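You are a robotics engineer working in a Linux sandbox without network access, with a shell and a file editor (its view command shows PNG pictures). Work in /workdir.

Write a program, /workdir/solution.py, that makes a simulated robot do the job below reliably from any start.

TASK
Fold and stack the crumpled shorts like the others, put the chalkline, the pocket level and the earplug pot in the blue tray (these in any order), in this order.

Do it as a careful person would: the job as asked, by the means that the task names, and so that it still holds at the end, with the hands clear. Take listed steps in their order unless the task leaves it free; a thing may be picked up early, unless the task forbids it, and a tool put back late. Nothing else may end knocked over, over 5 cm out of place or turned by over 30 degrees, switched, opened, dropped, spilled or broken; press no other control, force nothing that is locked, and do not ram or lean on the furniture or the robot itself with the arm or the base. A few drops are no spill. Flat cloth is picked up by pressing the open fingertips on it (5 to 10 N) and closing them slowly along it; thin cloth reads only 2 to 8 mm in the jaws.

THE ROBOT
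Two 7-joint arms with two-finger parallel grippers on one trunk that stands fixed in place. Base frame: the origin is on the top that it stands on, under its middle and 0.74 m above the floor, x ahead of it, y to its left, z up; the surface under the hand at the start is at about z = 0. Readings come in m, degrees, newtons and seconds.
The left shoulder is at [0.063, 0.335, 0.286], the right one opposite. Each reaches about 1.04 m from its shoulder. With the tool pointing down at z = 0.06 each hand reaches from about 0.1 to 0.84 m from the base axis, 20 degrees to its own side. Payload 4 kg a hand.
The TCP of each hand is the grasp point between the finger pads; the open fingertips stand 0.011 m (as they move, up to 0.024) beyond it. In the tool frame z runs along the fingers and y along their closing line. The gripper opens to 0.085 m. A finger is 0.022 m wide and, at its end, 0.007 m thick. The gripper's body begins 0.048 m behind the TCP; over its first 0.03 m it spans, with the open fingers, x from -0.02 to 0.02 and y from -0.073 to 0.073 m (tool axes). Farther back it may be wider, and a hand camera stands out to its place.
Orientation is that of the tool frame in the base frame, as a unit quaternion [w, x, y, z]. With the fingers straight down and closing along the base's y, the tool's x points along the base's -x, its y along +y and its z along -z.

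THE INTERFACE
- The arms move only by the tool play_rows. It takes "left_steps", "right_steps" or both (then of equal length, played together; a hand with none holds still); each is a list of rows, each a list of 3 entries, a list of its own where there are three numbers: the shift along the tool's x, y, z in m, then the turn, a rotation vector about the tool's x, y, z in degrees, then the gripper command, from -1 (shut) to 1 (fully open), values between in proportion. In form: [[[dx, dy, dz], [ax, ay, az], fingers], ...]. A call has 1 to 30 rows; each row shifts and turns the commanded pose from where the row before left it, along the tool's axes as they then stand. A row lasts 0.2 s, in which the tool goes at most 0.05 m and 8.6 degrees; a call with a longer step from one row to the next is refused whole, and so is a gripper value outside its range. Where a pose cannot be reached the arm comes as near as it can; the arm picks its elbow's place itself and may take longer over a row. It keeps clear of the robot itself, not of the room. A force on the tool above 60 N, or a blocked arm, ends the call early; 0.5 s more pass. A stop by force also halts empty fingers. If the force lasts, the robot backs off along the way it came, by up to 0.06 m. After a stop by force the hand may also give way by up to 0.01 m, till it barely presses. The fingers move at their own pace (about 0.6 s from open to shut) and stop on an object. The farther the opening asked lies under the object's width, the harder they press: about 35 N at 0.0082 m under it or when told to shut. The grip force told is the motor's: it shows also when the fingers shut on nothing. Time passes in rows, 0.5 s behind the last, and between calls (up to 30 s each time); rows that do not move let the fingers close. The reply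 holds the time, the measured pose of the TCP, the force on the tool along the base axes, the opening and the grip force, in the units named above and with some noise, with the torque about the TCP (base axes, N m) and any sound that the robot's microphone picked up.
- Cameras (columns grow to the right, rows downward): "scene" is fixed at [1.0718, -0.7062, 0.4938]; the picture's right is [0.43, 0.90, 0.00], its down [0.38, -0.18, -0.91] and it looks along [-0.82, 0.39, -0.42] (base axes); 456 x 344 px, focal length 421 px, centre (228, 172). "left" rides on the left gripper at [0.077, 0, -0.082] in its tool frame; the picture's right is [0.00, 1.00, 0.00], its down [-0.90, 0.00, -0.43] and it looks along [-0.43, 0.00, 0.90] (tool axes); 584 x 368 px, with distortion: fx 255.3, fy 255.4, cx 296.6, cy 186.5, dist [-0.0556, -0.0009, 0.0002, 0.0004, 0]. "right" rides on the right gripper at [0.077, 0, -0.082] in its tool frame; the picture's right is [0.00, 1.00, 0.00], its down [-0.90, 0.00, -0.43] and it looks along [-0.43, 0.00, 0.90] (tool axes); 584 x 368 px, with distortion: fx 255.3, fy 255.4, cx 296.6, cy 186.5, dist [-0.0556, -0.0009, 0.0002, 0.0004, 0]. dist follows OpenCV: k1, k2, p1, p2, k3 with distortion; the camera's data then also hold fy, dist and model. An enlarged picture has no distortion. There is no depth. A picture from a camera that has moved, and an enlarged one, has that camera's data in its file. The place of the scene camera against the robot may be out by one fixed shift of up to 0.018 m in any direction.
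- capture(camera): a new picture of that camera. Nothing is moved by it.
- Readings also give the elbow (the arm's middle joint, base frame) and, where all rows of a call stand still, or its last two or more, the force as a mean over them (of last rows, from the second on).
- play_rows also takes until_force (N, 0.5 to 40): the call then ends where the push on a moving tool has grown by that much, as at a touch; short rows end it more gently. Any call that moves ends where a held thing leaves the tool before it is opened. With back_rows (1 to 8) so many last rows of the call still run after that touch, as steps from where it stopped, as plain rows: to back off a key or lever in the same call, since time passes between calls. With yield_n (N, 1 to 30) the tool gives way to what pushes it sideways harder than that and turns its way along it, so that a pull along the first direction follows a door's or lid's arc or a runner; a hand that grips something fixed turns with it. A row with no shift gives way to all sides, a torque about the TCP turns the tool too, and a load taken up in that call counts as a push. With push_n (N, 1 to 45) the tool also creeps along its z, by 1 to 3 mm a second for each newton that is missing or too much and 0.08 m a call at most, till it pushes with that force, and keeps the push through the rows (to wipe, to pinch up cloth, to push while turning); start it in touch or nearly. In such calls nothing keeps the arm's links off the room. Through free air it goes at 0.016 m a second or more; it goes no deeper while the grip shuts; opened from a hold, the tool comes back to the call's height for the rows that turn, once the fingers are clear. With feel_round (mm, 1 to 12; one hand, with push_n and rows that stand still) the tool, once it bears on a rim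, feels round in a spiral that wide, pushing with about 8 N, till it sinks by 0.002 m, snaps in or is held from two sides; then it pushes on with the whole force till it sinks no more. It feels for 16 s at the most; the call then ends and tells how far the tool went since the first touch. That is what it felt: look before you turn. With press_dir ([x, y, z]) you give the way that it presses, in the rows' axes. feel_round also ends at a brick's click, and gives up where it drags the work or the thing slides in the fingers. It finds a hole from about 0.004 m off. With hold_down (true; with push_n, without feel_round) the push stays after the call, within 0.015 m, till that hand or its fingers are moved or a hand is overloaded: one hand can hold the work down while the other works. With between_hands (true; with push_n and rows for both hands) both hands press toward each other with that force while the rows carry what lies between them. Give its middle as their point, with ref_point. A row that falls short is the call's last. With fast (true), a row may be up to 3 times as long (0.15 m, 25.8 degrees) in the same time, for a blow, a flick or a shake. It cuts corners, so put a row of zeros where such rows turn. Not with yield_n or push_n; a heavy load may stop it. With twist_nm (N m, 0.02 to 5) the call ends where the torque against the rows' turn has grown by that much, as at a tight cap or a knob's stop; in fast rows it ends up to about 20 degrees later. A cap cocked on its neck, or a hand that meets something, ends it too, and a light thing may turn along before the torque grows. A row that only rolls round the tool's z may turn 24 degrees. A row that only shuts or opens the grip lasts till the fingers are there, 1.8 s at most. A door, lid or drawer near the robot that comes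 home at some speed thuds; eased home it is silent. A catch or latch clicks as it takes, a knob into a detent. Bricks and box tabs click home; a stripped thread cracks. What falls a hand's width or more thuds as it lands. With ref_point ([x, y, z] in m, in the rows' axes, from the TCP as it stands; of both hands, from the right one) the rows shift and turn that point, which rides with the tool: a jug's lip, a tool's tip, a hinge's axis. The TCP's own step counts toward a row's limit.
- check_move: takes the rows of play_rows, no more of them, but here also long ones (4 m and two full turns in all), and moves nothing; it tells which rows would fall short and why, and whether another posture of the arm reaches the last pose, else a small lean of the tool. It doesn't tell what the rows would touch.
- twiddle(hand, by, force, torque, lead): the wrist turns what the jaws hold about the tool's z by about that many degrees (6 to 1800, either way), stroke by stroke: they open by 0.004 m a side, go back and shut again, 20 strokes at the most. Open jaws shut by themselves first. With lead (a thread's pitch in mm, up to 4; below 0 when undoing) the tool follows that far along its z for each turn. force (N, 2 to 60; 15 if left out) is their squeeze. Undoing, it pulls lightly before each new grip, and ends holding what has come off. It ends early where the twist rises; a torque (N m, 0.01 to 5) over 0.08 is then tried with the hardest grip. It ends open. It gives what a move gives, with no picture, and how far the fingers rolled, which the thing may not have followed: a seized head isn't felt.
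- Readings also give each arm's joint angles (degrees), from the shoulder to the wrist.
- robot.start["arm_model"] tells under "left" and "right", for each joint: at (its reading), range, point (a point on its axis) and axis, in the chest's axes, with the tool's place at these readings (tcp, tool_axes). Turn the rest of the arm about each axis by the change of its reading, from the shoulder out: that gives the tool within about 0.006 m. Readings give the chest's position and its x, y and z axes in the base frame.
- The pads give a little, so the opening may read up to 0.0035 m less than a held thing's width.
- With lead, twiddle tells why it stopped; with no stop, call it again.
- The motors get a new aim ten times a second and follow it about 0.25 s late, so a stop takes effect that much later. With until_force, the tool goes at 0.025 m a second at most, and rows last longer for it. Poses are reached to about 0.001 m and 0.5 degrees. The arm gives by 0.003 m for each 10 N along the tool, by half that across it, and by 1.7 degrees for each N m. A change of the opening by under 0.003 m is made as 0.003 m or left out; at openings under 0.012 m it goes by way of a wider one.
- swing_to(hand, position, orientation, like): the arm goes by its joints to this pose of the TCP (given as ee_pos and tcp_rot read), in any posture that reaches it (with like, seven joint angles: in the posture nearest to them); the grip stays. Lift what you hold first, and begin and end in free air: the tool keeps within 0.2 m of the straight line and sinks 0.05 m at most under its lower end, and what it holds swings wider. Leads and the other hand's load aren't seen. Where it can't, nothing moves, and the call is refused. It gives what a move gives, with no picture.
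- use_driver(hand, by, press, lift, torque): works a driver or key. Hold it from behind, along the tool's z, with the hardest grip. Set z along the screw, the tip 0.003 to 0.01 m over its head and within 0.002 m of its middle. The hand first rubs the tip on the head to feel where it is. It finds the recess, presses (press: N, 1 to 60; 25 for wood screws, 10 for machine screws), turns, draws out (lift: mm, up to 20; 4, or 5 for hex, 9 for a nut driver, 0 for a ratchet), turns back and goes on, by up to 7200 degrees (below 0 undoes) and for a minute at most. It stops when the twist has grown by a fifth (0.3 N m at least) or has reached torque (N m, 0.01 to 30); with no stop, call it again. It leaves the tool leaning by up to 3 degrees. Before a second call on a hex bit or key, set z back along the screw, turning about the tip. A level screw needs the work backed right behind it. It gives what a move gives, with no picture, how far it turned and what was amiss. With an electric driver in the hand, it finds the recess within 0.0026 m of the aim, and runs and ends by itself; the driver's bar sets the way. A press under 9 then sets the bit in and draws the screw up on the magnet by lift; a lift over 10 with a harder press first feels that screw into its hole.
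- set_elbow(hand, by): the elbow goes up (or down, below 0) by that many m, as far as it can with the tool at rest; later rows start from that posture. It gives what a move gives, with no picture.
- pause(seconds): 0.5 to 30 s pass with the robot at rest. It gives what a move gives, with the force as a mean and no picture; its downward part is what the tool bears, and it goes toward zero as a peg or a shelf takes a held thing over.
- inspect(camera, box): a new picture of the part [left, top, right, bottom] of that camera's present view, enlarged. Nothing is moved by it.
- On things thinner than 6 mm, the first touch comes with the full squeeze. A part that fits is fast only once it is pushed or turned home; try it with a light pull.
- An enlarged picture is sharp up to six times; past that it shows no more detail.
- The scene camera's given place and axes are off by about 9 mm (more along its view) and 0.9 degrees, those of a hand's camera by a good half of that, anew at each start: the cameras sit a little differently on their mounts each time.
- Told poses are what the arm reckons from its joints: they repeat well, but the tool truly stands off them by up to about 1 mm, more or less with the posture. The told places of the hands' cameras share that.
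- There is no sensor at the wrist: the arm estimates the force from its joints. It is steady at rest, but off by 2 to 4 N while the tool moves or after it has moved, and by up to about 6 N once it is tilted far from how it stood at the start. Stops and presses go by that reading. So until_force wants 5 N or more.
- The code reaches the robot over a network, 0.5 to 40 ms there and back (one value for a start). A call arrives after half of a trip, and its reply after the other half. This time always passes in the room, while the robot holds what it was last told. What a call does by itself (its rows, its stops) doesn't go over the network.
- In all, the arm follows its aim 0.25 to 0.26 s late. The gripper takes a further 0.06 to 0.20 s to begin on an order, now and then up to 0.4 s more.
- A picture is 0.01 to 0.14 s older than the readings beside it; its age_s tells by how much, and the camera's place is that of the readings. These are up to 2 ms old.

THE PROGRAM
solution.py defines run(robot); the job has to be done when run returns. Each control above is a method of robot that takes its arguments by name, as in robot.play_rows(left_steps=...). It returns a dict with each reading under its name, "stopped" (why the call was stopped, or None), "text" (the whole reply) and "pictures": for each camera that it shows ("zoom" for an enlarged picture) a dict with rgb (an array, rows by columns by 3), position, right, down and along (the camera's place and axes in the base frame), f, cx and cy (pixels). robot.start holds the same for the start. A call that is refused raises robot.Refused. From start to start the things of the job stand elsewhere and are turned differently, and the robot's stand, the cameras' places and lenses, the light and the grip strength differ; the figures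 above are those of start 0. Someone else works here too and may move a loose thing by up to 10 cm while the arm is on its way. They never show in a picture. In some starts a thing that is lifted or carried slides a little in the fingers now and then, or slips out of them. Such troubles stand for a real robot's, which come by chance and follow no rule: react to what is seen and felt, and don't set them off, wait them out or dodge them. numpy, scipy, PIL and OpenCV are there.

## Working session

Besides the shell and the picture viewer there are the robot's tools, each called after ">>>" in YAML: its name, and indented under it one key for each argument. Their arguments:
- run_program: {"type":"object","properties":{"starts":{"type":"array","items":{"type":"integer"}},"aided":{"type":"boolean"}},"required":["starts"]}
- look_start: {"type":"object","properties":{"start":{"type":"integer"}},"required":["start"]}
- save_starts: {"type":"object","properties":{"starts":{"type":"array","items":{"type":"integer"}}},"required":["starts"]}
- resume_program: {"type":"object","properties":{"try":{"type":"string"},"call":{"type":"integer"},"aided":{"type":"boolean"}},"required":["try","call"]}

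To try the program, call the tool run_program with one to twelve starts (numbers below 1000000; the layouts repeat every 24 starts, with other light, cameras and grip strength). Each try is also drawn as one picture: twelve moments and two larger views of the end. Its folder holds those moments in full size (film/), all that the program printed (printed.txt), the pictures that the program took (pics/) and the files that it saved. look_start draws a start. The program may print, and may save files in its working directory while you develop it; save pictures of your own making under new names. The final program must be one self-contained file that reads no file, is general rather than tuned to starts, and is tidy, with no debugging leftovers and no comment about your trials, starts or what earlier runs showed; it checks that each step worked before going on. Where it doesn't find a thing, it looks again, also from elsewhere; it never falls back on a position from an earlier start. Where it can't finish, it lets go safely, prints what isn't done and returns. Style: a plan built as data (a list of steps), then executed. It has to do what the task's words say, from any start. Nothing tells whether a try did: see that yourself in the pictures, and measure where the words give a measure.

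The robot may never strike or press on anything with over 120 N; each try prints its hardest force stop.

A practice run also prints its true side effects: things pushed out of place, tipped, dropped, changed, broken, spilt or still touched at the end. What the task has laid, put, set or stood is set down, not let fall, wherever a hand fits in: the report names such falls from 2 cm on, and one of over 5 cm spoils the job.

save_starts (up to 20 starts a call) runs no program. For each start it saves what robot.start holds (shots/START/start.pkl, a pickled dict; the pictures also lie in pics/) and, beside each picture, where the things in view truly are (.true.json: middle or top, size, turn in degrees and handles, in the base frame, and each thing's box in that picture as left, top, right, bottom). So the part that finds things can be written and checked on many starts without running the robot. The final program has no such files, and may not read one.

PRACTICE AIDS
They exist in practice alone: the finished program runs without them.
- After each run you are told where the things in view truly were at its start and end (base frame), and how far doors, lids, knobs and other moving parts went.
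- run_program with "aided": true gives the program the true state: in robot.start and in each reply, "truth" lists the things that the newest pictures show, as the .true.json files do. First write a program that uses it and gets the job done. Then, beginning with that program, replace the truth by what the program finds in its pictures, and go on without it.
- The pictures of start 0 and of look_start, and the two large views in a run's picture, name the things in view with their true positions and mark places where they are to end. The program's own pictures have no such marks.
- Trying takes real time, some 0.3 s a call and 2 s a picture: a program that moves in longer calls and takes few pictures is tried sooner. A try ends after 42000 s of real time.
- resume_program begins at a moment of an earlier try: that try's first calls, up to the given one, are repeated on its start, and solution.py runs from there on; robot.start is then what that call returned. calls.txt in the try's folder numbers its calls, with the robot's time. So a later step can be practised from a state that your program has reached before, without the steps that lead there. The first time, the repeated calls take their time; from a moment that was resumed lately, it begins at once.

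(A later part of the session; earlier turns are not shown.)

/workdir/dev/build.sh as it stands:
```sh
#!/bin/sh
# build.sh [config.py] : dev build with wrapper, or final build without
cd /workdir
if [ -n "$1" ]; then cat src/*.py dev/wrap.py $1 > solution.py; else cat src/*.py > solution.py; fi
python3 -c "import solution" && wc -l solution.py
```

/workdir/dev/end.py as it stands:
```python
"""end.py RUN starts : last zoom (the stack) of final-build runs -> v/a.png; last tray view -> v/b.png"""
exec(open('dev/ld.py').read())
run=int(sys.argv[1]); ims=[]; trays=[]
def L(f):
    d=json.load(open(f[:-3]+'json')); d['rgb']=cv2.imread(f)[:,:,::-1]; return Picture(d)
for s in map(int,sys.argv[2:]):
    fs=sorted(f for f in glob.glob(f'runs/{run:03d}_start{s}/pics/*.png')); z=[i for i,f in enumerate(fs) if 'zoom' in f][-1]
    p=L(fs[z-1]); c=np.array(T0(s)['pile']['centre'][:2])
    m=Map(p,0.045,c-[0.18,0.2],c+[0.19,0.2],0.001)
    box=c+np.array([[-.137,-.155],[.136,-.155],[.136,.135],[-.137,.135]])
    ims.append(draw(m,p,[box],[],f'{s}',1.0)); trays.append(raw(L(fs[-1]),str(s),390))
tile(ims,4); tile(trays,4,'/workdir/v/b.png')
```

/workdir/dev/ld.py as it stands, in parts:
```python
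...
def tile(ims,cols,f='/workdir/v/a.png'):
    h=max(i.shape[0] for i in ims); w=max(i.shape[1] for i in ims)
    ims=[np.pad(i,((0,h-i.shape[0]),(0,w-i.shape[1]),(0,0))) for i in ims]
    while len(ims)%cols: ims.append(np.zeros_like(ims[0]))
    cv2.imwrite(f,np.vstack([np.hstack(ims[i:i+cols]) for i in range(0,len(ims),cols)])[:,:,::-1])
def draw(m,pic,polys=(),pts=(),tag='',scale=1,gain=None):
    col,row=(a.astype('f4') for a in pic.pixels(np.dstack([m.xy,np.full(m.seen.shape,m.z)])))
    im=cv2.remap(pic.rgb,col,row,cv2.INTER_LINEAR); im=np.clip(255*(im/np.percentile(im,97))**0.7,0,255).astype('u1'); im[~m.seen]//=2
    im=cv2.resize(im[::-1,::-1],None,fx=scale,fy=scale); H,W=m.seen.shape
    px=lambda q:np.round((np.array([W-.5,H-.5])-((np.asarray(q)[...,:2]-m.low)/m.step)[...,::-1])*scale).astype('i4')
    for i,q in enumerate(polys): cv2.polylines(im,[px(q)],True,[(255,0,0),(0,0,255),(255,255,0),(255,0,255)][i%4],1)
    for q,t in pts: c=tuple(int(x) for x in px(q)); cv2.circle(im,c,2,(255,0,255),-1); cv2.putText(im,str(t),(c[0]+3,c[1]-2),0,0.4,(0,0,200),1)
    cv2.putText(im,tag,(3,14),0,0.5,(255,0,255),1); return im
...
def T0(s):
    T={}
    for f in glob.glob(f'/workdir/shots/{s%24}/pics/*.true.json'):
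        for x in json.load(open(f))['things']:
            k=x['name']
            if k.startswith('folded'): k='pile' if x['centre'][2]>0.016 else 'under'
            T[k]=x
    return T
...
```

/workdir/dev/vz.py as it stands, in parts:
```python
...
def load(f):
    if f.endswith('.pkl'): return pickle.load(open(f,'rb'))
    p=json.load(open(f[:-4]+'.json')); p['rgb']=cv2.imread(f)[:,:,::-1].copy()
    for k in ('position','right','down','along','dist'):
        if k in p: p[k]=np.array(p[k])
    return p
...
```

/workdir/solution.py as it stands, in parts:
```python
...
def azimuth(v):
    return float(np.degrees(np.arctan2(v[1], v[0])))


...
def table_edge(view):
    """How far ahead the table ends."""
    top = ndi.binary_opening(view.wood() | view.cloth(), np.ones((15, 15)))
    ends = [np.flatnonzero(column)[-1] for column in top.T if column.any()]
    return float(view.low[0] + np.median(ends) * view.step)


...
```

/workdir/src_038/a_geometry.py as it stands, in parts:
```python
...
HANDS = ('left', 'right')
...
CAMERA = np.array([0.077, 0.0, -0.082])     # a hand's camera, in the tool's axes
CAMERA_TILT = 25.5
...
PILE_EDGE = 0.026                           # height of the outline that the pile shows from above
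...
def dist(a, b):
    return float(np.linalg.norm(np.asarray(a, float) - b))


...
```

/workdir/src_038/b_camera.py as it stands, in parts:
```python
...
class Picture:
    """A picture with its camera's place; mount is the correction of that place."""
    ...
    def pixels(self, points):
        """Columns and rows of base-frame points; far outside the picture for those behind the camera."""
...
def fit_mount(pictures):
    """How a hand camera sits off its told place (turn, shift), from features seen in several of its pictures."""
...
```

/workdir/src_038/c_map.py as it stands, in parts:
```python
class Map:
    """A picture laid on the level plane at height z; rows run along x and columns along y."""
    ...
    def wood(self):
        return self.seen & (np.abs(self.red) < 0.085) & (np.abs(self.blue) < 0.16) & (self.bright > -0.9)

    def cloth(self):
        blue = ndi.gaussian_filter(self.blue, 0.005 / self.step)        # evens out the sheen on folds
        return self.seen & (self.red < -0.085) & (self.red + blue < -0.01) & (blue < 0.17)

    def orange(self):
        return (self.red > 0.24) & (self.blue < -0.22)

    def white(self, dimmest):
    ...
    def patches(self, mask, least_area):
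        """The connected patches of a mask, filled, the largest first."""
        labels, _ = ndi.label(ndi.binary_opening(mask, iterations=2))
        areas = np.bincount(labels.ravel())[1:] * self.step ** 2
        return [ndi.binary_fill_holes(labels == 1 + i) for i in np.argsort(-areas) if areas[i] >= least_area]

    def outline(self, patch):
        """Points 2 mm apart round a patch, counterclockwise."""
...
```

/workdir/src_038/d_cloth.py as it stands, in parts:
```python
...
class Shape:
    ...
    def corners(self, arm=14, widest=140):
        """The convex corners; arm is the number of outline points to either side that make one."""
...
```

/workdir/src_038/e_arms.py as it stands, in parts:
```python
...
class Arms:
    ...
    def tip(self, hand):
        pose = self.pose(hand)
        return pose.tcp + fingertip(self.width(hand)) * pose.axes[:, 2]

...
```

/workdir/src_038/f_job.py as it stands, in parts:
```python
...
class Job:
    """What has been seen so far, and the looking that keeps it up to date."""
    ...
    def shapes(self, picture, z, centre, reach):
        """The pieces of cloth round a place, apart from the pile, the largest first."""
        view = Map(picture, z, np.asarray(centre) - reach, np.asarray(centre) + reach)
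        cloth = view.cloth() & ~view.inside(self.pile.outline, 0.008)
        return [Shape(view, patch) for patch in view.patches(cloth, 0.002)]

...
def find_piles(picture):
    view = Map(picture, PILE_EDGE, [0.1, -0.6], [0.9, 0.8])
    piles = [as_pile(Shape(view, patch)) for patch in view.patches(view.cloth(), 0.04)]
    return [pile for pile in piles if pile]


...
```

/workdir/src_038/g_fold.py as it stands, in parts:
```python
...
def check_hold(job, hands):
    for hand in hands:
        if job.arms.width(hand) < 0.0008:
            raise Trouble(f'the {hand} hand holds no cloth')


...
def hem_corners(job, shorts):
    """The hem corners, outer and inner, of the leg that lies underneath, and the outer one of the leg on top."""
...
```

```bash
cd /workdir && cmp solution.py final_038.py && echo "solution = final_038"; cat runs/038_start*/printed.txt | head; python3 dev/neat.py 038 $(seq 84 95); python3 dev/end.py 038 $(seq 84 95)
```

```text
solution = final_038
start  waist  fold  centre  open | d_length d_width | out of hull | seam
  84      5      2      3     -0 |      6      3 |      7 | 0.14
  85      3      0      4     -2 |      4      2 |      9 | 0.12
  86      7      0      4     -2 |      8      3 |     10 | 0.15
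  87      4      2     15     -2 |      6     13 |     15 | 0.10
  88     -2      6      4     -5 |      4     -0 |      9 | 0.13
  89      4      4      7     -8 |      8     -1 |      8 | 0.15
  90     -1      5      2     -7 |      4     -6 |      7 | 0.17
  91      9     -3      2     17 |      6     19 |     17 | 0.20
  92      2      6     14     -5 |      8     10 |     14 | 0.12
  93     -0      3      6     -8 |      3     -2 |      8 | 0.13
  94      0     -0      9     -6 |     -0      3 |     13 | 0.13
  95      3      2      3      7 |      5      9 |      8 | 0.15
```

View /workdir/v/a.png

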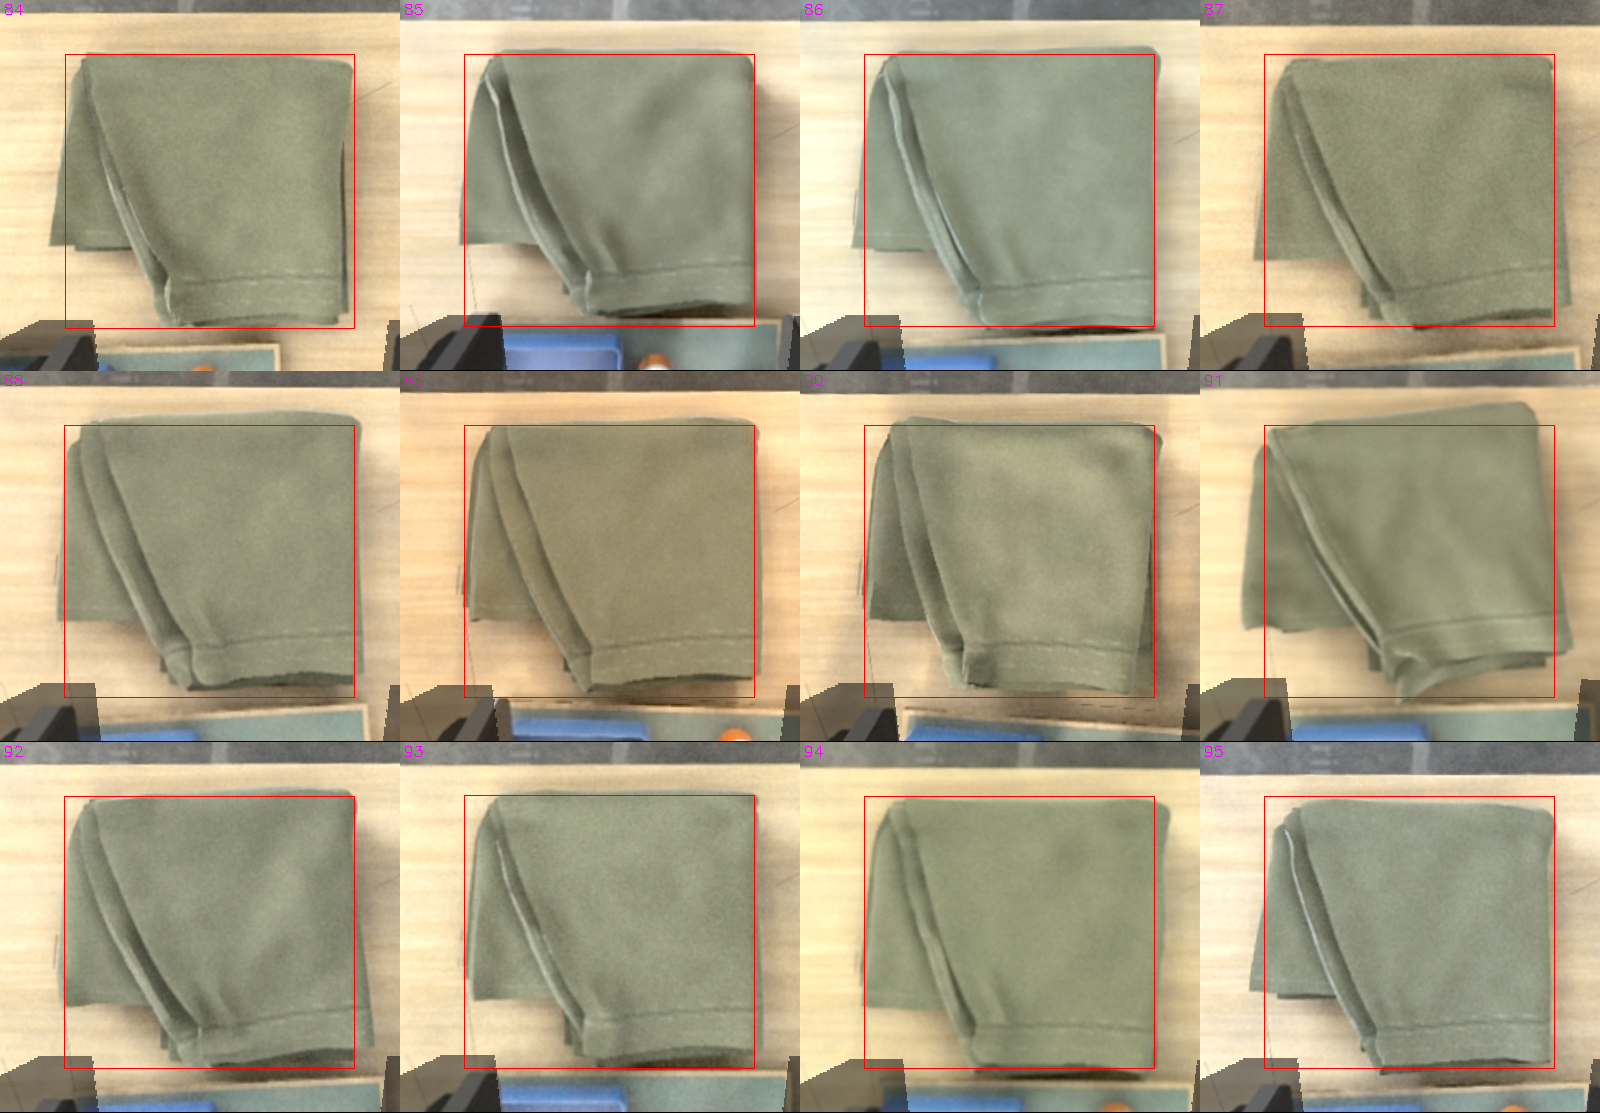

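View /workdir/v/b.png

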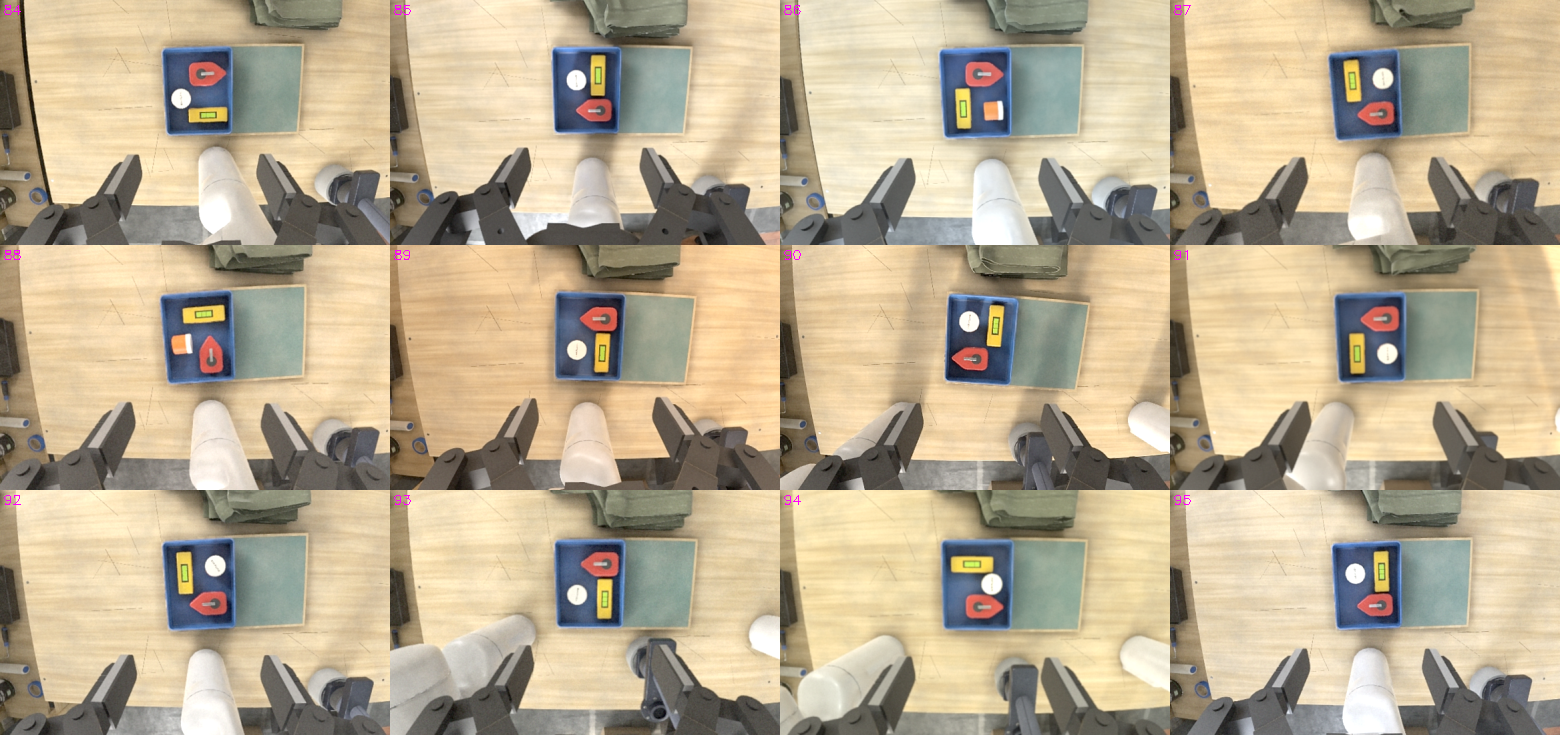

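```bash
cd /workdir && python3 - <<'E'
exec(open('dev/ld.py').read())
for s in (86,88): print(s,{k:v for k,v in [v for n,v in T0(s).items() if 'pot' in n][0].items() if k in('centre','tilt')})
def L(f,m=np.zeros(6)):
    d=json.load(open(f[:-3]+'json')); d['rgb']=np.ascontiguousarray(cv2.imread(f)[:,:,::-1]); return Picture(d,m)
fs=sorted(glob.glob('runs/038_start91/pics/*.png'))[3:]
mount={h:fit_mount([L(f) for f in fs if h in f][:5]) for h in HANDS}
z=[i for i,f in enumerate(fs) if 'zoom' in f][-1]
ims=[]
for f in fs[11:z]:
    if 'zoom' in f: continue
    h='left' if 'left' in f else 'right'; p=L(f,mount[h])
    if p.eye[2]<0.4: continue
    ims.append(draw(Map(p,0.01,[0.1,-0.62],[0.8,0.4],0.003),p,[],[],os.path.basename(f)[:-4],1))
print(len(ims)); tile(ims,5)
E
```

```text
86 {'centre': [0.12, 0.201, 0.02], 'tilt': 88}
88 {'centre': [0.315, 0.071, 0.02], 'tilt': 88}
20
```

View /workdir/v/a.png

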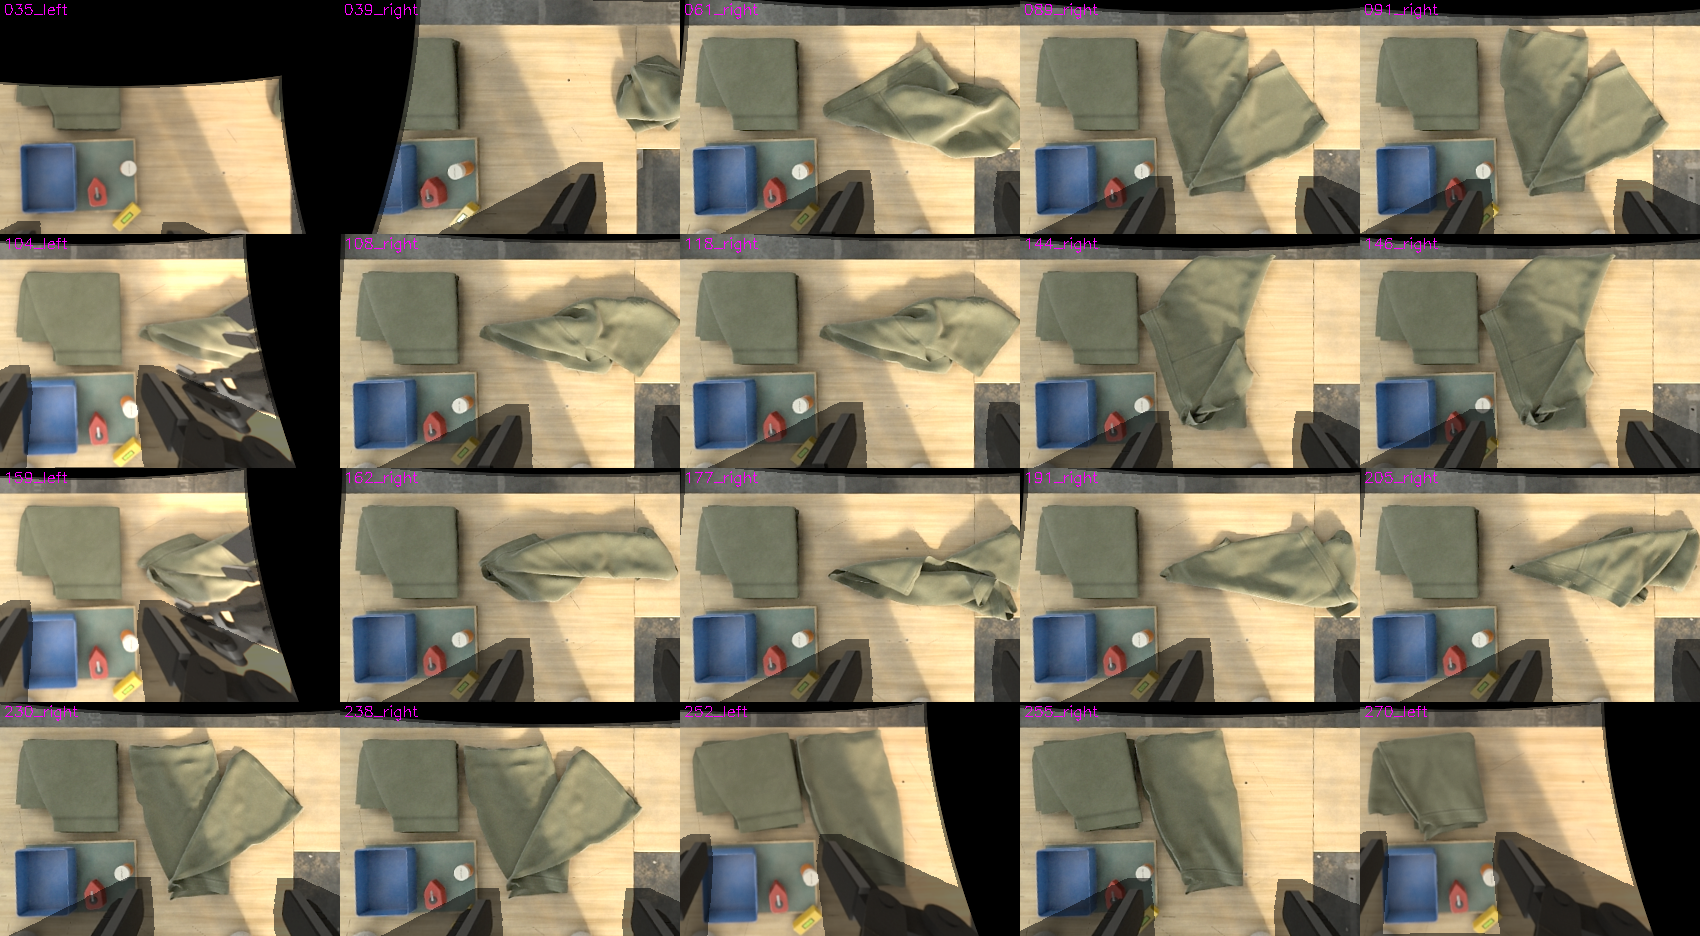

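```bash
cd /workdir && ls runs/038_start91/pics/*.png | sed -n 18,28p | xargs -n1 basename | tr '\n' ' '; cat > dev/hc.py <<'E'
exec(open('dev/ld.py').read())
def L(f,m=np.zeros(6)):
    d=json.load(open(f[:-3]+'json')); d['rgb']=np.ascontiguousarray(cv2.imread(f)[:,:,::-1]); return Picture(d,m)
fs=sorted(glob.glob('runs/038_start91/pics/*.png'))[3:]
mount={h:fit_mount([L(f) for f in fs if h in f][:5]) for h in HANDS}
pile=find_piles(L([f for f in fs if 'left' in f][5],mount['left']))[0]
job=Job.__new__(Job); job.pile=pile
ims=[]
for f in [f for f in fs if re.search(r'/(08[89]|23[56])_right',f)]:
    p=L(f,mount['right']); sh=job.shapes(p,0.006,[0.45,-0.22],0.5)[0]
    cs=sh.corners(14,125); job.waist_corner=max(sh.corners(),key=lambda k:-2*k.tip[0]+k.tip[1]).tip
    print(os.path.basename(f),'waist',job.waist_corner,'cut',len(sh.cut))
    for c in cs: print('  ',c.tip,round(c.angle),'%.3f'%dist(c.tip,job.waist_corner))
    try: r=hem_corners(job,sh); print([c.tip for c in r],dist(r[0].tip,r[1].tip))
    except Trouble as e: print(e)
    m=Map(p,0.006,[0.15,-0.65],[0.8,0.05],0.0012)
    ims.append(draw(m,p,[sh.outline],[(c.tip,i) for i,c in enumerate(cs)],os.path.basename(f),1))
tile(ims,2)
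E
sed -i '1i import re' dev/hc.py; python3 dev/hc.py
```

```text
042_right.png 045_right.png 048_right.png 061_right.png 062_zoom.png 067_left.png 068_right.png 089_right.png 091_right.png 104_left.png 108_right.png 089_right.png waist [ 0.215 -0.116] cut 0
   [ 0.215 -0.116] 103 0.000
   [ 0.229 -0.267] 93 0.152
   [ 0.354 -0.266] 118 0.204
   [ 0.545 -0.298] 98 0.377
   [ 0.613 -0.27 ] 15 0.426
   [ 0.574 -0.153] 120 0.361
   [ 0.629 -0.122] 77 0.413
   [ 0.697 -0.122] 22 0.482
   [ 0.702 -0.084] 80 0.488
   [ 0.711 -0.048] 98 0.501
the upper leg does not lie flat
```

View /workdir/v/a.png

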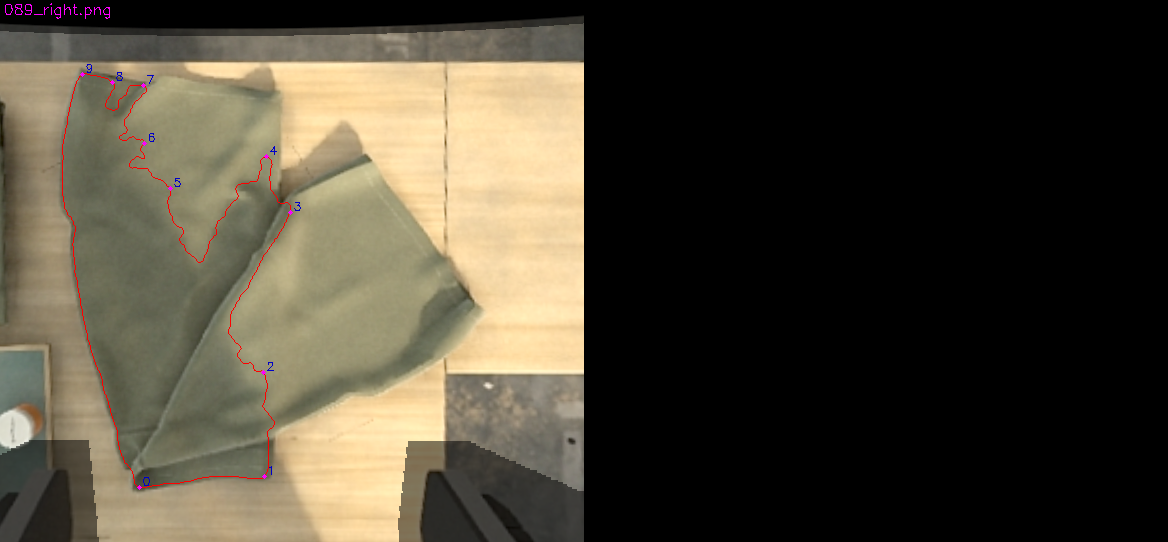

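```bash
cd /workdir && python3 - <<'E'
exec(open('dev/ld.py').read())
def L(f,m=np.zeros(6)):
    d=json.load(open(f[:-3]+'json')); d['rgb']=np.ascontiguousarray(cv2.imread(f)[:,:,::-1]); return Picture(d,m)
p=L('runs/038_start91/pics/089_right.png'); m=Map(p,0.006,[0.15,-0.65],[0.8,0.05],0.0012)
print('wood ref',np.exp(p.wood)-2)
col,row=p.pixels(np.dstack([m.xy,np.full(m.seen.shape,0.006)]))
H,W=m.seen.shape
for n,(u,v) in dict(shade_cloth=(120,300),sun_cloth=(340,270),sun_cloth2=(220,140),shade_wood=(220,510),shade_wood2=(30,60+300-80),sun_wood=(370,470),sun_wood2=(500,200),shadow=(335,145),shadow2=(255,80),floor=(520,450)).items():
    i,j=H-1-v,W-1-u; sl=np.s_[i-4:i+5,j-4:j+5]
    print(f'{n:12s} rgb',p.rgb[int(row[i,j]),int(col[i,j])],'red %.3f blue %.3f bright %.2f'%(m.red[sl].mean(),m.blue[sl].mean(),m.bright[sl].mean()))
def g(a,lo,hi): return np.dstack([np.clip((a[::-1,::-1]-lo)/(hi-lo)*255,0,255).astype('u1')]*3)
tile([g(m.red,-0.25,0.1),g(m.blue,-0.3,0.3),g(m.red+0.35*m.blue,-0.25,0.1)],3)
E
```

```text
wood ref [146.378 130.152  94.382]
shade_cloth  rgb [53 53 38] red -0.125 blue -0.008 bright -0.86
sun_cloth    rgb [94 87 60] red -0.059 blue -0.053 bright -0.38
sun_cloth2   rgb [94 89 63] red -0.064 blue -0.044 bright -0.37
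shade_wood   rgb [117  99  71] red 0.053 blue -0.023 bright -0.28
shade_wood2  rgb [70 59 43] red 0.028 blue -0.013 bright -0.77
sun_wood     rgb [186 149  96] red 0.096 blue -0.110 bright 0.16
sun_wood2    rgb [172 142  97] red 0.072 blue -0.050 bright 0.09
shadow       rgb [130 107  75] red 0.065 blue -0.052 bright -0.23
shadow2      rgb [155 130  88] red 0.070 blue -0.063 bright -0.10
floor        rgb [59 57 51] red -0.081 blue 0.195 bright -0.83
```

View /workdir/v/a.png

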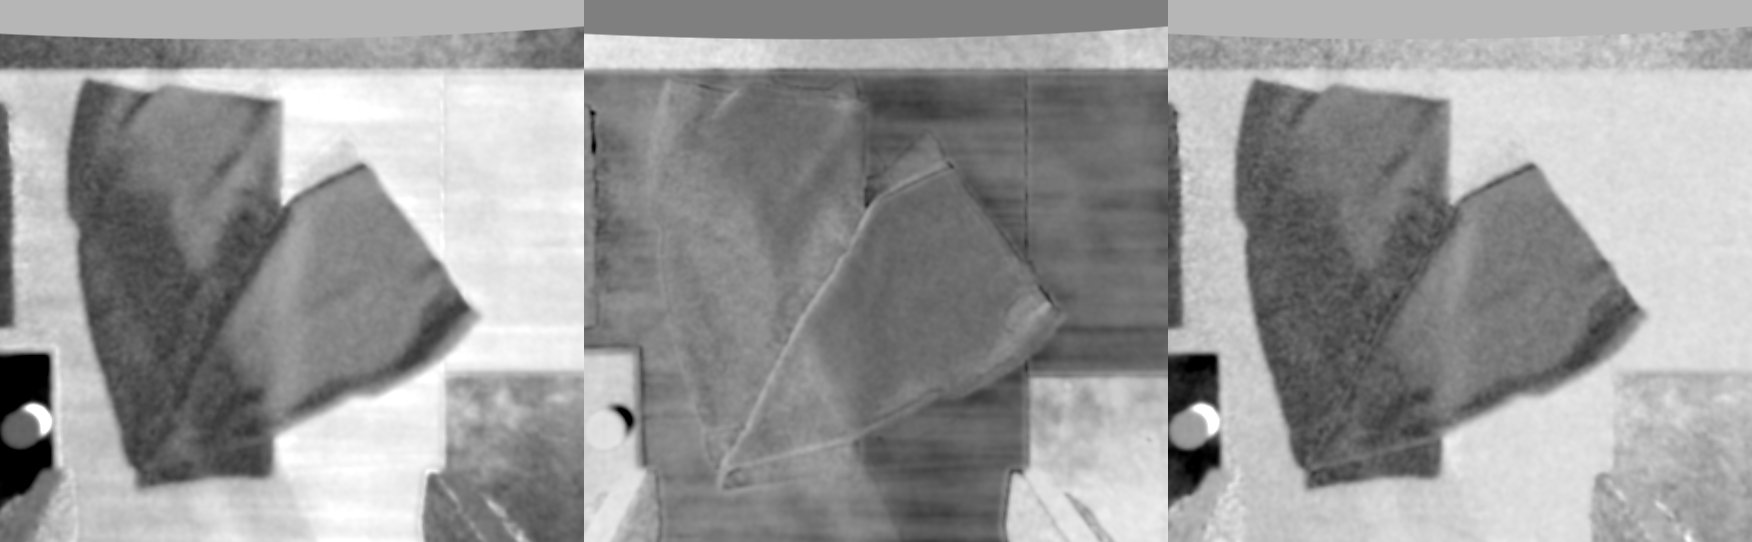

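```bash
cd /workdir && nproc && cat > dev/cm0.py <<'E'
"""collect the maps in which cloth is sought, from the final-build runs -> dev/cm.pkl (file, mount, z, low, high)"""
exec(open('dev/ld.py').read())
from multiprocessing import Pool
def L(f,m=np.zeros(6)):
    d=json.load(open(f[:-3]+'json')); d['rgb']=np.ascontiguousarray(cv2.imread(f)[:,:,::-1]); return Picture(d,m)
def one(d):
    s=int(d.split('start')[1]); fs=sorted(glob.glob(d+'/pics/*.png'))[3:]
    mount={h:fit_mount([L(f) for f in fs if h in f][:5]) for h in HANDS}
    z=[i for i,f in enumerate(fs) if 'zoom' in f][-1]; c=np.array(T0(s)['pile']['centre'][:2]); out=[]
    for i,f in enumerate(fs[:z]):
        if 'zoom' in f or i<10: continue
        h='left' if 'left' in f else 'right'; p=L(f,mount[h])
        aim=(p.eye-p.axes[:,2]*p.eye[2]/p.axes[2,2])[:2]
        if p.eye[2]<0.36:
            tool=p.told[1]@Rot.from_euler('zx',(-90,CAMERA_TILT),degrees=True).as_matrix(); tcp=p.told[0]-tool@CAMERA
            aim=(tcp-tool[:,2]*tcp[2]/tool[2,2])[:2]; out.append((f,mount[h],0.005,aim-0.14,aim+0.14,'near'))
        elif h=='right': out.append((f,mount[h],0.006,p.eye[:2]-0.5,p.eye[:2]+0.5,'shorts'))
        elif i==z-1: out.append((f,mount[h],0.042,c-0.3,c+0.3,'stack'))
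        elif i!=11: out.append((f,mount[h],PILE_EDGE,np.array([0.1,-0.6]),np.array([0.9,0.8]),'pile'))
    return out
if __name__=='__main__':
    cv2.setNumThreads(1)
    ds=sorted(sum((glob.glob(f'runs/{r}_start*') for r in ('018','019','034','038')),[]))
    with Pool(4) as P_: R=sum(P_.map(one,ds),[])
    pickle.dump(R,open('dev/cm.pkl','wb')); print(len(R))
E
time python3 dev/cm0.py && cat > dev/cm1.py <<'E'
exec(open('dev/ld.py').read())
def L(f,m=np.zeros(6)):
    d=json.load(open(f[:-3]+'json')); d['rgb']=np.ascontiguousarray(cv2.imread(f)[:,:,::-1]); return Picture(d,m)
R=pickle.load(open('dev/cm.pkl','rb')); rows=[]
for f,m,z,lo,hi,kind in R:
    v=Map(L(f,m),z,lo,hi,0.004); cl=v.cloth(); ps=v.patches(cl,0.002)
    if not ps: print('no cloth',f); continue
    core=ndi.binary_erosion(np.any(ps,0),iterations=2)
    ring=ndi.binary_dilation(np.any(ps,0),iterations=15)&v.seen&(v.red>-0.04)&(v.red<0.2)&(np.abs(v.blue)<0.2)
    rows.append((np.median(v.red[ring]),np.median(v.blue[ring]),np.percentile(v.red[ring],95),np.median(v.red[core]),np.percentile(v.red[core],99),kind,f[5:]))
a=np.array([r[:5] for r in rows]); print('ring red, ring blue, ring red95, cloth red, cloth red99'); print(np.percentile(a,[0,1,10,50,90,99,100],axis=0))
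for r in sorted(rows,key=lambda r:-r[4])[:28]: print(np.round(r[:5],3),*r[5:])
E
time python3 dev/cm1.py
```

```text
2
719
ring red, ring blue, ring red95, cloth red, cloth red99
[[-0.018 -0.091  0.01  -0.224 -0.153]
 [-0.008 -0.039  0.015 -0.187 -0.15 ]
 [-0.003 -0.019  0.022 -0.163 -0.14 ]
 [ 0.004 -0.004  0.032 -0.151 -0.13 ]
 [ 0.012  0.006  0.047 -0.145 -0.11 ]
 [ 0.026  0.018  0.074 -0.137 -0.089]
 [ 0.045  0.025  0.089 -0.1   -0.08 ]]
[ 0.028 -0.027  0.082 -0.1   -0.08 ] pile 018_start57/pics/125_left.png
[ 0.009  0.006  0.062 -0.163 -0.081] shorts 038_start91/pics/118_right.png
[-0.    -0.008  0.054 -0.181 -0.084] shorts 038_start91/pics/238_right.png
[ 0.032 -0.091  0.066 -0.112 -0.084] shorts 034_start80/pics/039_right.png
[-0.     0.003  0.053 -0.145 -0.084] shorts 038_start91/pics/177_right.png
[ 0.037 -0.054  0.073 -0.108 -0.086] near 018_start57/pics/048_right.png
[-0.005  0.008  0.045 -0.163 -0.086] shorts 038_start91/pics/205_right.png
[-0.002  0.015  0.05  -0.14  -0.088] shorts 038_start91/pics/108_right.png
[ 0.014 -0.011  0.035 -0.127 -0.093] near 038_start91/pics/115_right.png
[ 0.008 -0.004  0.047 -0.171 -0.094] shorts 038_start91/pics/061_right.png
[ 0.006 -0.002  0.033 -0.159 -0.094] shorts 019_start67/pics/042_right.png
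[ 0.012 -0.007  0.032 -0.13  -0.095] near 038_start91/pics/125_right.png
[ 0.016 -0.029  0.062 -0.147 -0.095] near 034_start74/pics/069_right.png
[-0.001  0.014  0.035 -0.15  -0.096] shorts 038_start89/pics/042_right.png
[ 0.012 -0.015  0.085 -0.143 -0.096] pile 038_start91/pics/252_left.png
[ 0.014 -0.027  0.074 -0.138 -0.096] near 018_start55/pics/070_right.png
[ 0.005 -0.019  0.042 -0.146 -0.097] near 019_start67/pics/068_right.png
[ 0.025 -0.011  0.089 -0.148 -0.098] shorts 038_start91/pics/089_right.png
[ 0.026 -0.003  0.087 -0.151 -0.098] shorts 038_start91/pics/230_right.png
[-0.001  0.001  0.035 -0.151 -0.098] shorts 038_start89/pics/039_right.png
[ 0.007 -0.011  0.051 -0.149 -0.098] shorts 038_start85/pics/045_right.png
[ 0.005 -0.02   0.022 -0.152 -0.099] shorts 018_start55/pics/042_right.png
[ 0.008 -0.012  0.044 -0.153 -0.099] shorts 019_start67/pics/061_right.png
[ 0.005 -0.012  0.048 -0.15  -0.099] shorts 038_start85/pics/042_right.png
[ 0.005 -0.014  0.043 -0.177 -0.099] near 019_start67/pics/048_right.png
[ 0.005 -0.02   0.023 -0.153 -0.1  ] shorts 018_start55/pics/039_right.png
[ 0.045 -0.046  0.075 -0.151 -0.1  ] near 018_start57/pics/079_right.png
[ 0.04  -0.048  0.071 -0.152 -0.1  ] near 018_start57/pics/090_right.png
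real	0m59.467s
user	1m51.729s
sys	0m5.436s

real	0m18.612s
user	0m17.910s
sys	0m0.892s
```

```bash
cd /workdir && python3 - <<'E'
p='src/c_map.py'; s=open(p).read()
def sub(a,b):
    global s
    assert s.count(a)==1,a
    s=s.replace(a,b)
sub("(np.abs(self.red) < 0.085) & (np.abs(self.blue) < 0.16) & (self.bright > -0.9)","(np.abs(self.red - 0.03) < 0.115) & (np.abs(self.blue + 0.04) < 0.2) & (self.bright > -0.9)")
sub('''    def cloth(self):
        blue = ndi.gaussian_filter(self.blue, 0.005 / self.step)        # evens out the sheen on folds
        return self.seen & (self.red < -0.085) & (self.red + blue < -0.01) & (blue < 0.17)
''','''    def cloth(self):
        """Where it is greener than the wood nearby, which sunlight reddens as it does the cloth."""
        wood = (self.wood() & (self.red > -0.02)).astype('f4')
        red, share = (cv2.GaussianBlur(layer, (0, 0), 0.05 / self.step) for layer in (self.red * wood, wood))
        blue = ndi.gaussian_filter(self.blue, 0.005 / self.step)        # evens out the sheen on folds
        return self.seen & (self.red < red / (share + 0.001) - 0.085) & (self.red + blue < -0.01) & (blue < 0.17)
''')
open(p,'w').write(s)
E
cat > dev/cm2.py <<'E'
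exec(open('dev/ld.py').read())
from multiprocessing import Pool
from scipy.spatial import cKDTree as KD
def L(f,m=np.zeros(6)):
    d=json.load(open(f[:-3]+'json')); d['rgb']=np.ascontiguousarray(cv2.imread(f)[:,:,::-1]); return Picture(d,m)
def old(s):
    blue=ndi.gaussian_filter(s.blue,0.005/s.step); return s.seen&(s.red<-0.085)&(s.red+blue<-0.01)&(blue<0.17)
def outl(v,mask,kind): return [v.outline(p) for p in v.patches(mask,0.002 if kind=='near' else 0.02)]
def one(r):
    f,m,z,lo,hi,kind=r; v=Map(L(f,m),z,lo,hi); a,b=outl(v,old(v),kind),outl(v,v.cloth(),kind)
    if not a or not b: return (9 if a or b else 0),0,a,b
    A,B=np.concatenate(a),np.concatenate(b); d1,d2=KD(A).query(B)[0],KD(B).query(A)[0]
    return max(d1.max(),d2.max()),d1.mean(),a,b
if __name__=='__main__':
    cv2.setNumThreads(1); R=pickle.load(open('dev/cm.pkl','rb'))
    with Pool(2) as P_: D=P_.map(one,R)
    pickle.dump(D,open('dev/cmD.pkl','wb'))
    h=np.array([d[0] for d in D])*1000; print('max dist mm pct',np.percentile(h,[50,75,90,95,99]),'n>8mm',(h>8).sum(),'mean dist',np.median([d[1] for d in D])*1000)
    ims=[]
    for i in np.argsort(-h)[int(sys.argv[1]):int(sys.argv[1])+24]:
        f,m,z,lo,hi,kind=R[i]; p=L(f,m); _,_,a,b=D[i]; pts=np.concatenate(a+b); c=(pts.min(0)+pts.max(0))/2; r=np.ptp(pts,axis=0).max()/2+0.03
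        v=Map(p,z,c-r,c+r,2*r/290); im=draw(v,p,[],[],f'{f[14:16]} {os.path.basename(f)[:5]} {kind} {h[i]:.0f}',1); H,W=v.seen.shape
        px=lambda q:np.round(np.array([W-.5,H-.5])-((q-v.low)/v.step)[:,::-1]).astype('i4')
        cv2.polylines(im,[px(q) for q in a],True,(255,0,0),1); cv2.polylines(im,[px(q) for q in b],True,(0,0,255),1); ims.append(im)
    tile(ims,6)
E
time python3 dev/cm2.py 0
```

```text
max dist mm pct [  2.102   2.225   3.071   7.929 102.375] n>8mm 36 mean dist 0.6610804981129064
real	0m24.464s
user	0m43.239s
sys	0m3.995s
```

View /workdir/v/a.png

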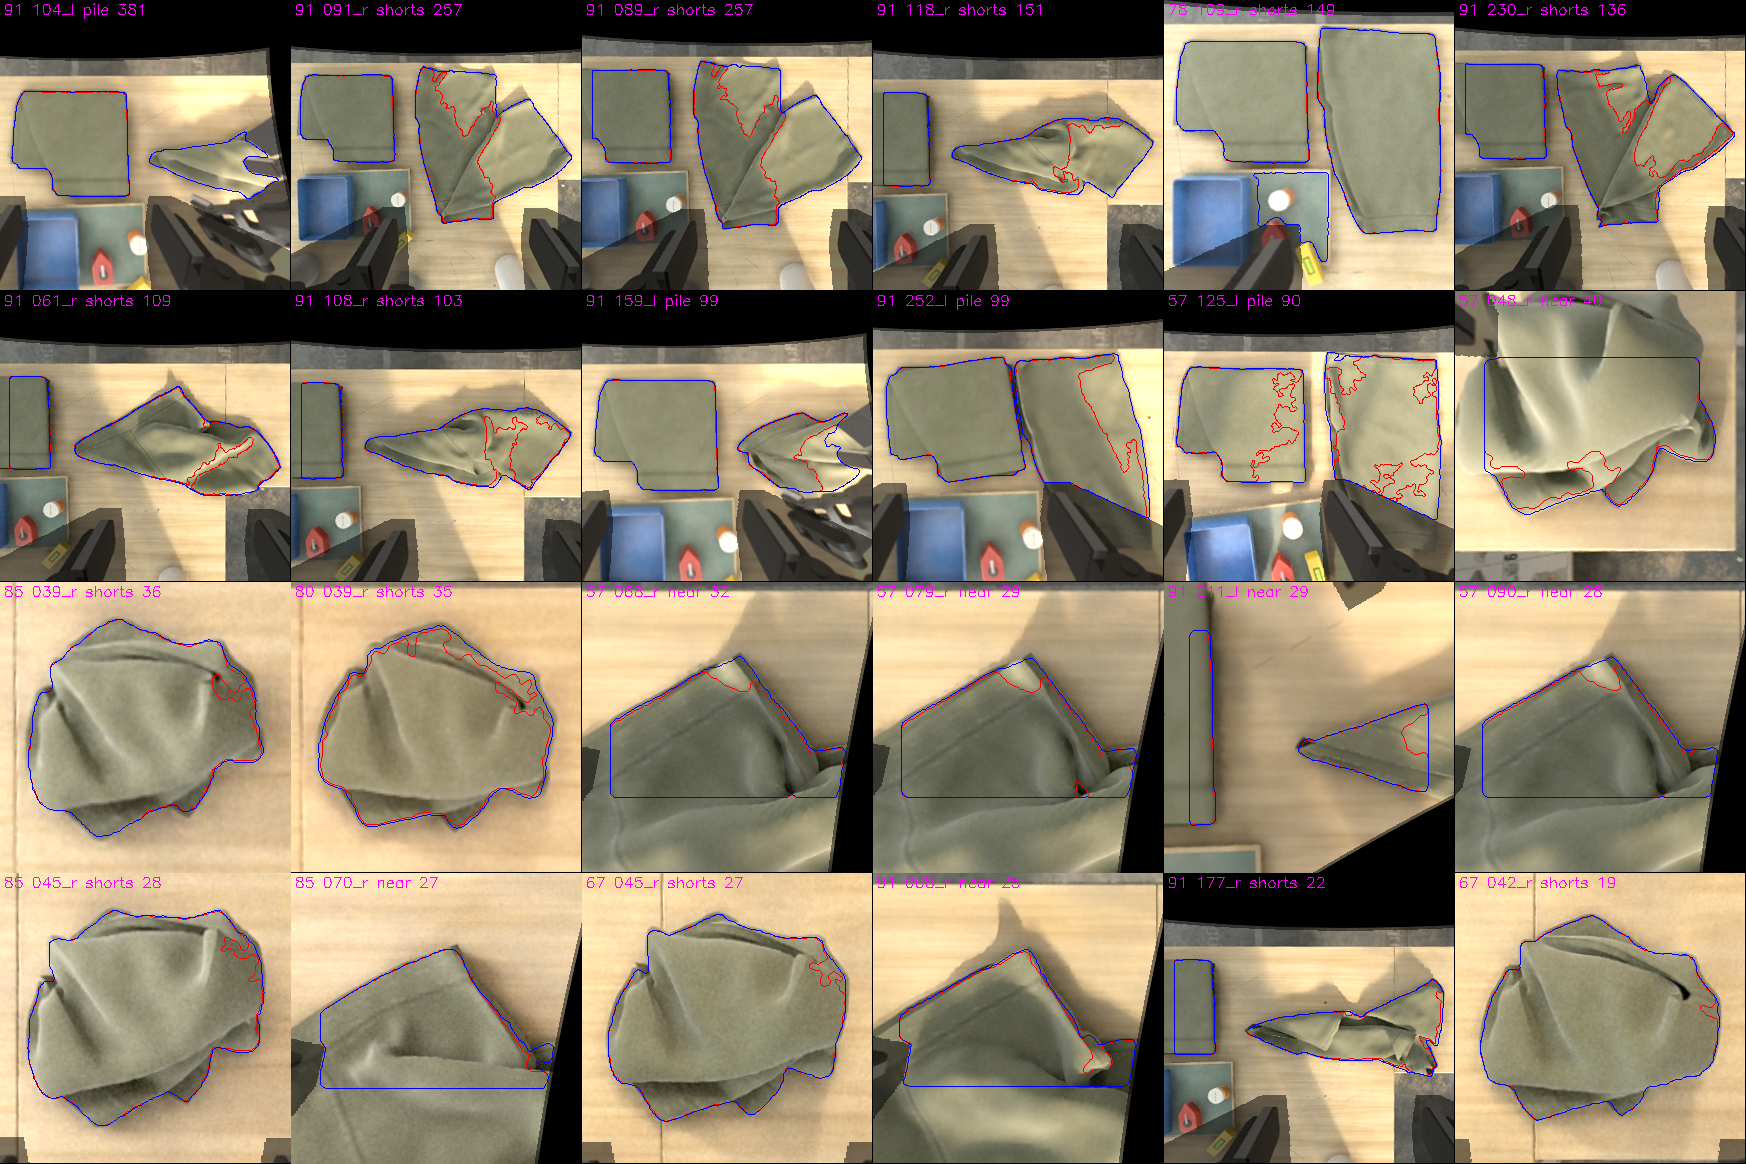

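```bash
cd /workdir && python3 dev/hc.py | tail -8 && cat > dev/cm3.py <<'E'
exec(open('dev/ld.py').read())
def L(f,m=np.zeros(6)):
    d=json.load(open(f[:-3]+'json')); d['rgb']=np.ascontiguousarray(cv2.imread(f)[:,:,::-1]); return Picture(d,m)
new=Map.cloth,Map.wood
def oc(s):
    blue=ndi.gaussian_filter(s.blue,0.005/s.step); return s.seen&(s.red<-0.085)&(s.red+blue<-0.01)&(blue<0.17)
def ow(s): return s.seen&(np.abs(s.red)<0.085)&(np.abs(s.blue)<0.16)&(s.bright>-0.9)
rows=[];lost=[];won=[];seen=set()
for f,m,z,lo,hi,kind in pickle.load(open('dev/cm.pkl','rb')):
    if kind!='pile': continue
    s=int(f.split('start')[1].split('/')[0]); c=np.array(T0(s)['pile']['centre'][:2]); p=L(f,m); r=[]
    for Map.cloth,Map.wood in ((oc,ow),new):
        q=min(find_piles(p),key=lambda q:dist(q.outline.mean(0),c),default=None)
        if q and dist(q.outline.mean(0),c)>0.08: q=None
        r.append(q and [*(q.corner-c),azimuth(q.away),table_edge(Map(p,0.0,q.corner-0.2,q.corner+0.25))-c[0]])
    if r[0] and r[1]:
        if s not in seen: rows.append(r)
    elif r[0]: lost.append(f)
    elif r[1]: won.append(f)
    seen.add(s)
a=np.array(rows); print(len(a),'lost',lost,'won',won)
for i in (0,1): print('old new'.split()[i],np.percentile(a[:,i],[0,50,100],axis=0).T.round(4).tolist())
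print('diff',np.abs(a[:,1]-a[:,0]).max(0).round(4))
E
python3 dev/cm3.py; dev/build.sh; awk 'length>120' solution.py
```

```text
089_right.png waist [ 0.214 -0.113] cut 0
   [ 0.228 -0.271] 91 0.159
   [ 0.423 -0.526] 100 0.462
   [ 0.611 -0.387] 100 0.482
   [ 0.686 -0.282] 96 0.501
   [ 0.713 -0.048] 98 0.503
   [ 0.214 -0.113] 97 0.000
[array([ 0.713, -0.048]), array([ 0.686, -0.282]), array([ 0.423, -0.526])] 0.2360095540459183
48 lost [] won ['runs/018_start57/pics/125_left.png']
old [[0.1307, 0.1359, 0.14], [-0.1551, -0.1494, -0.146], [-0.8766, 0.5607, 1.1905], [0.1835, 0.1865, 0.203]]
new [[0.1307, 0.136, 0.14], [-0.155, -0.1494, -0.1467], [-0.8376, 0.6273, 1.1289], [0.1832, 0.1867, 0.2028]]
diff [0.003 0.001 0.62  0.002]
1356 solution.py
```

```bash
cd /workdir && dev/build.sh && rm -rf src_039 && cp -r src src_039 && cp solution.py final_039.py
```

```text
1356 solution.py
```

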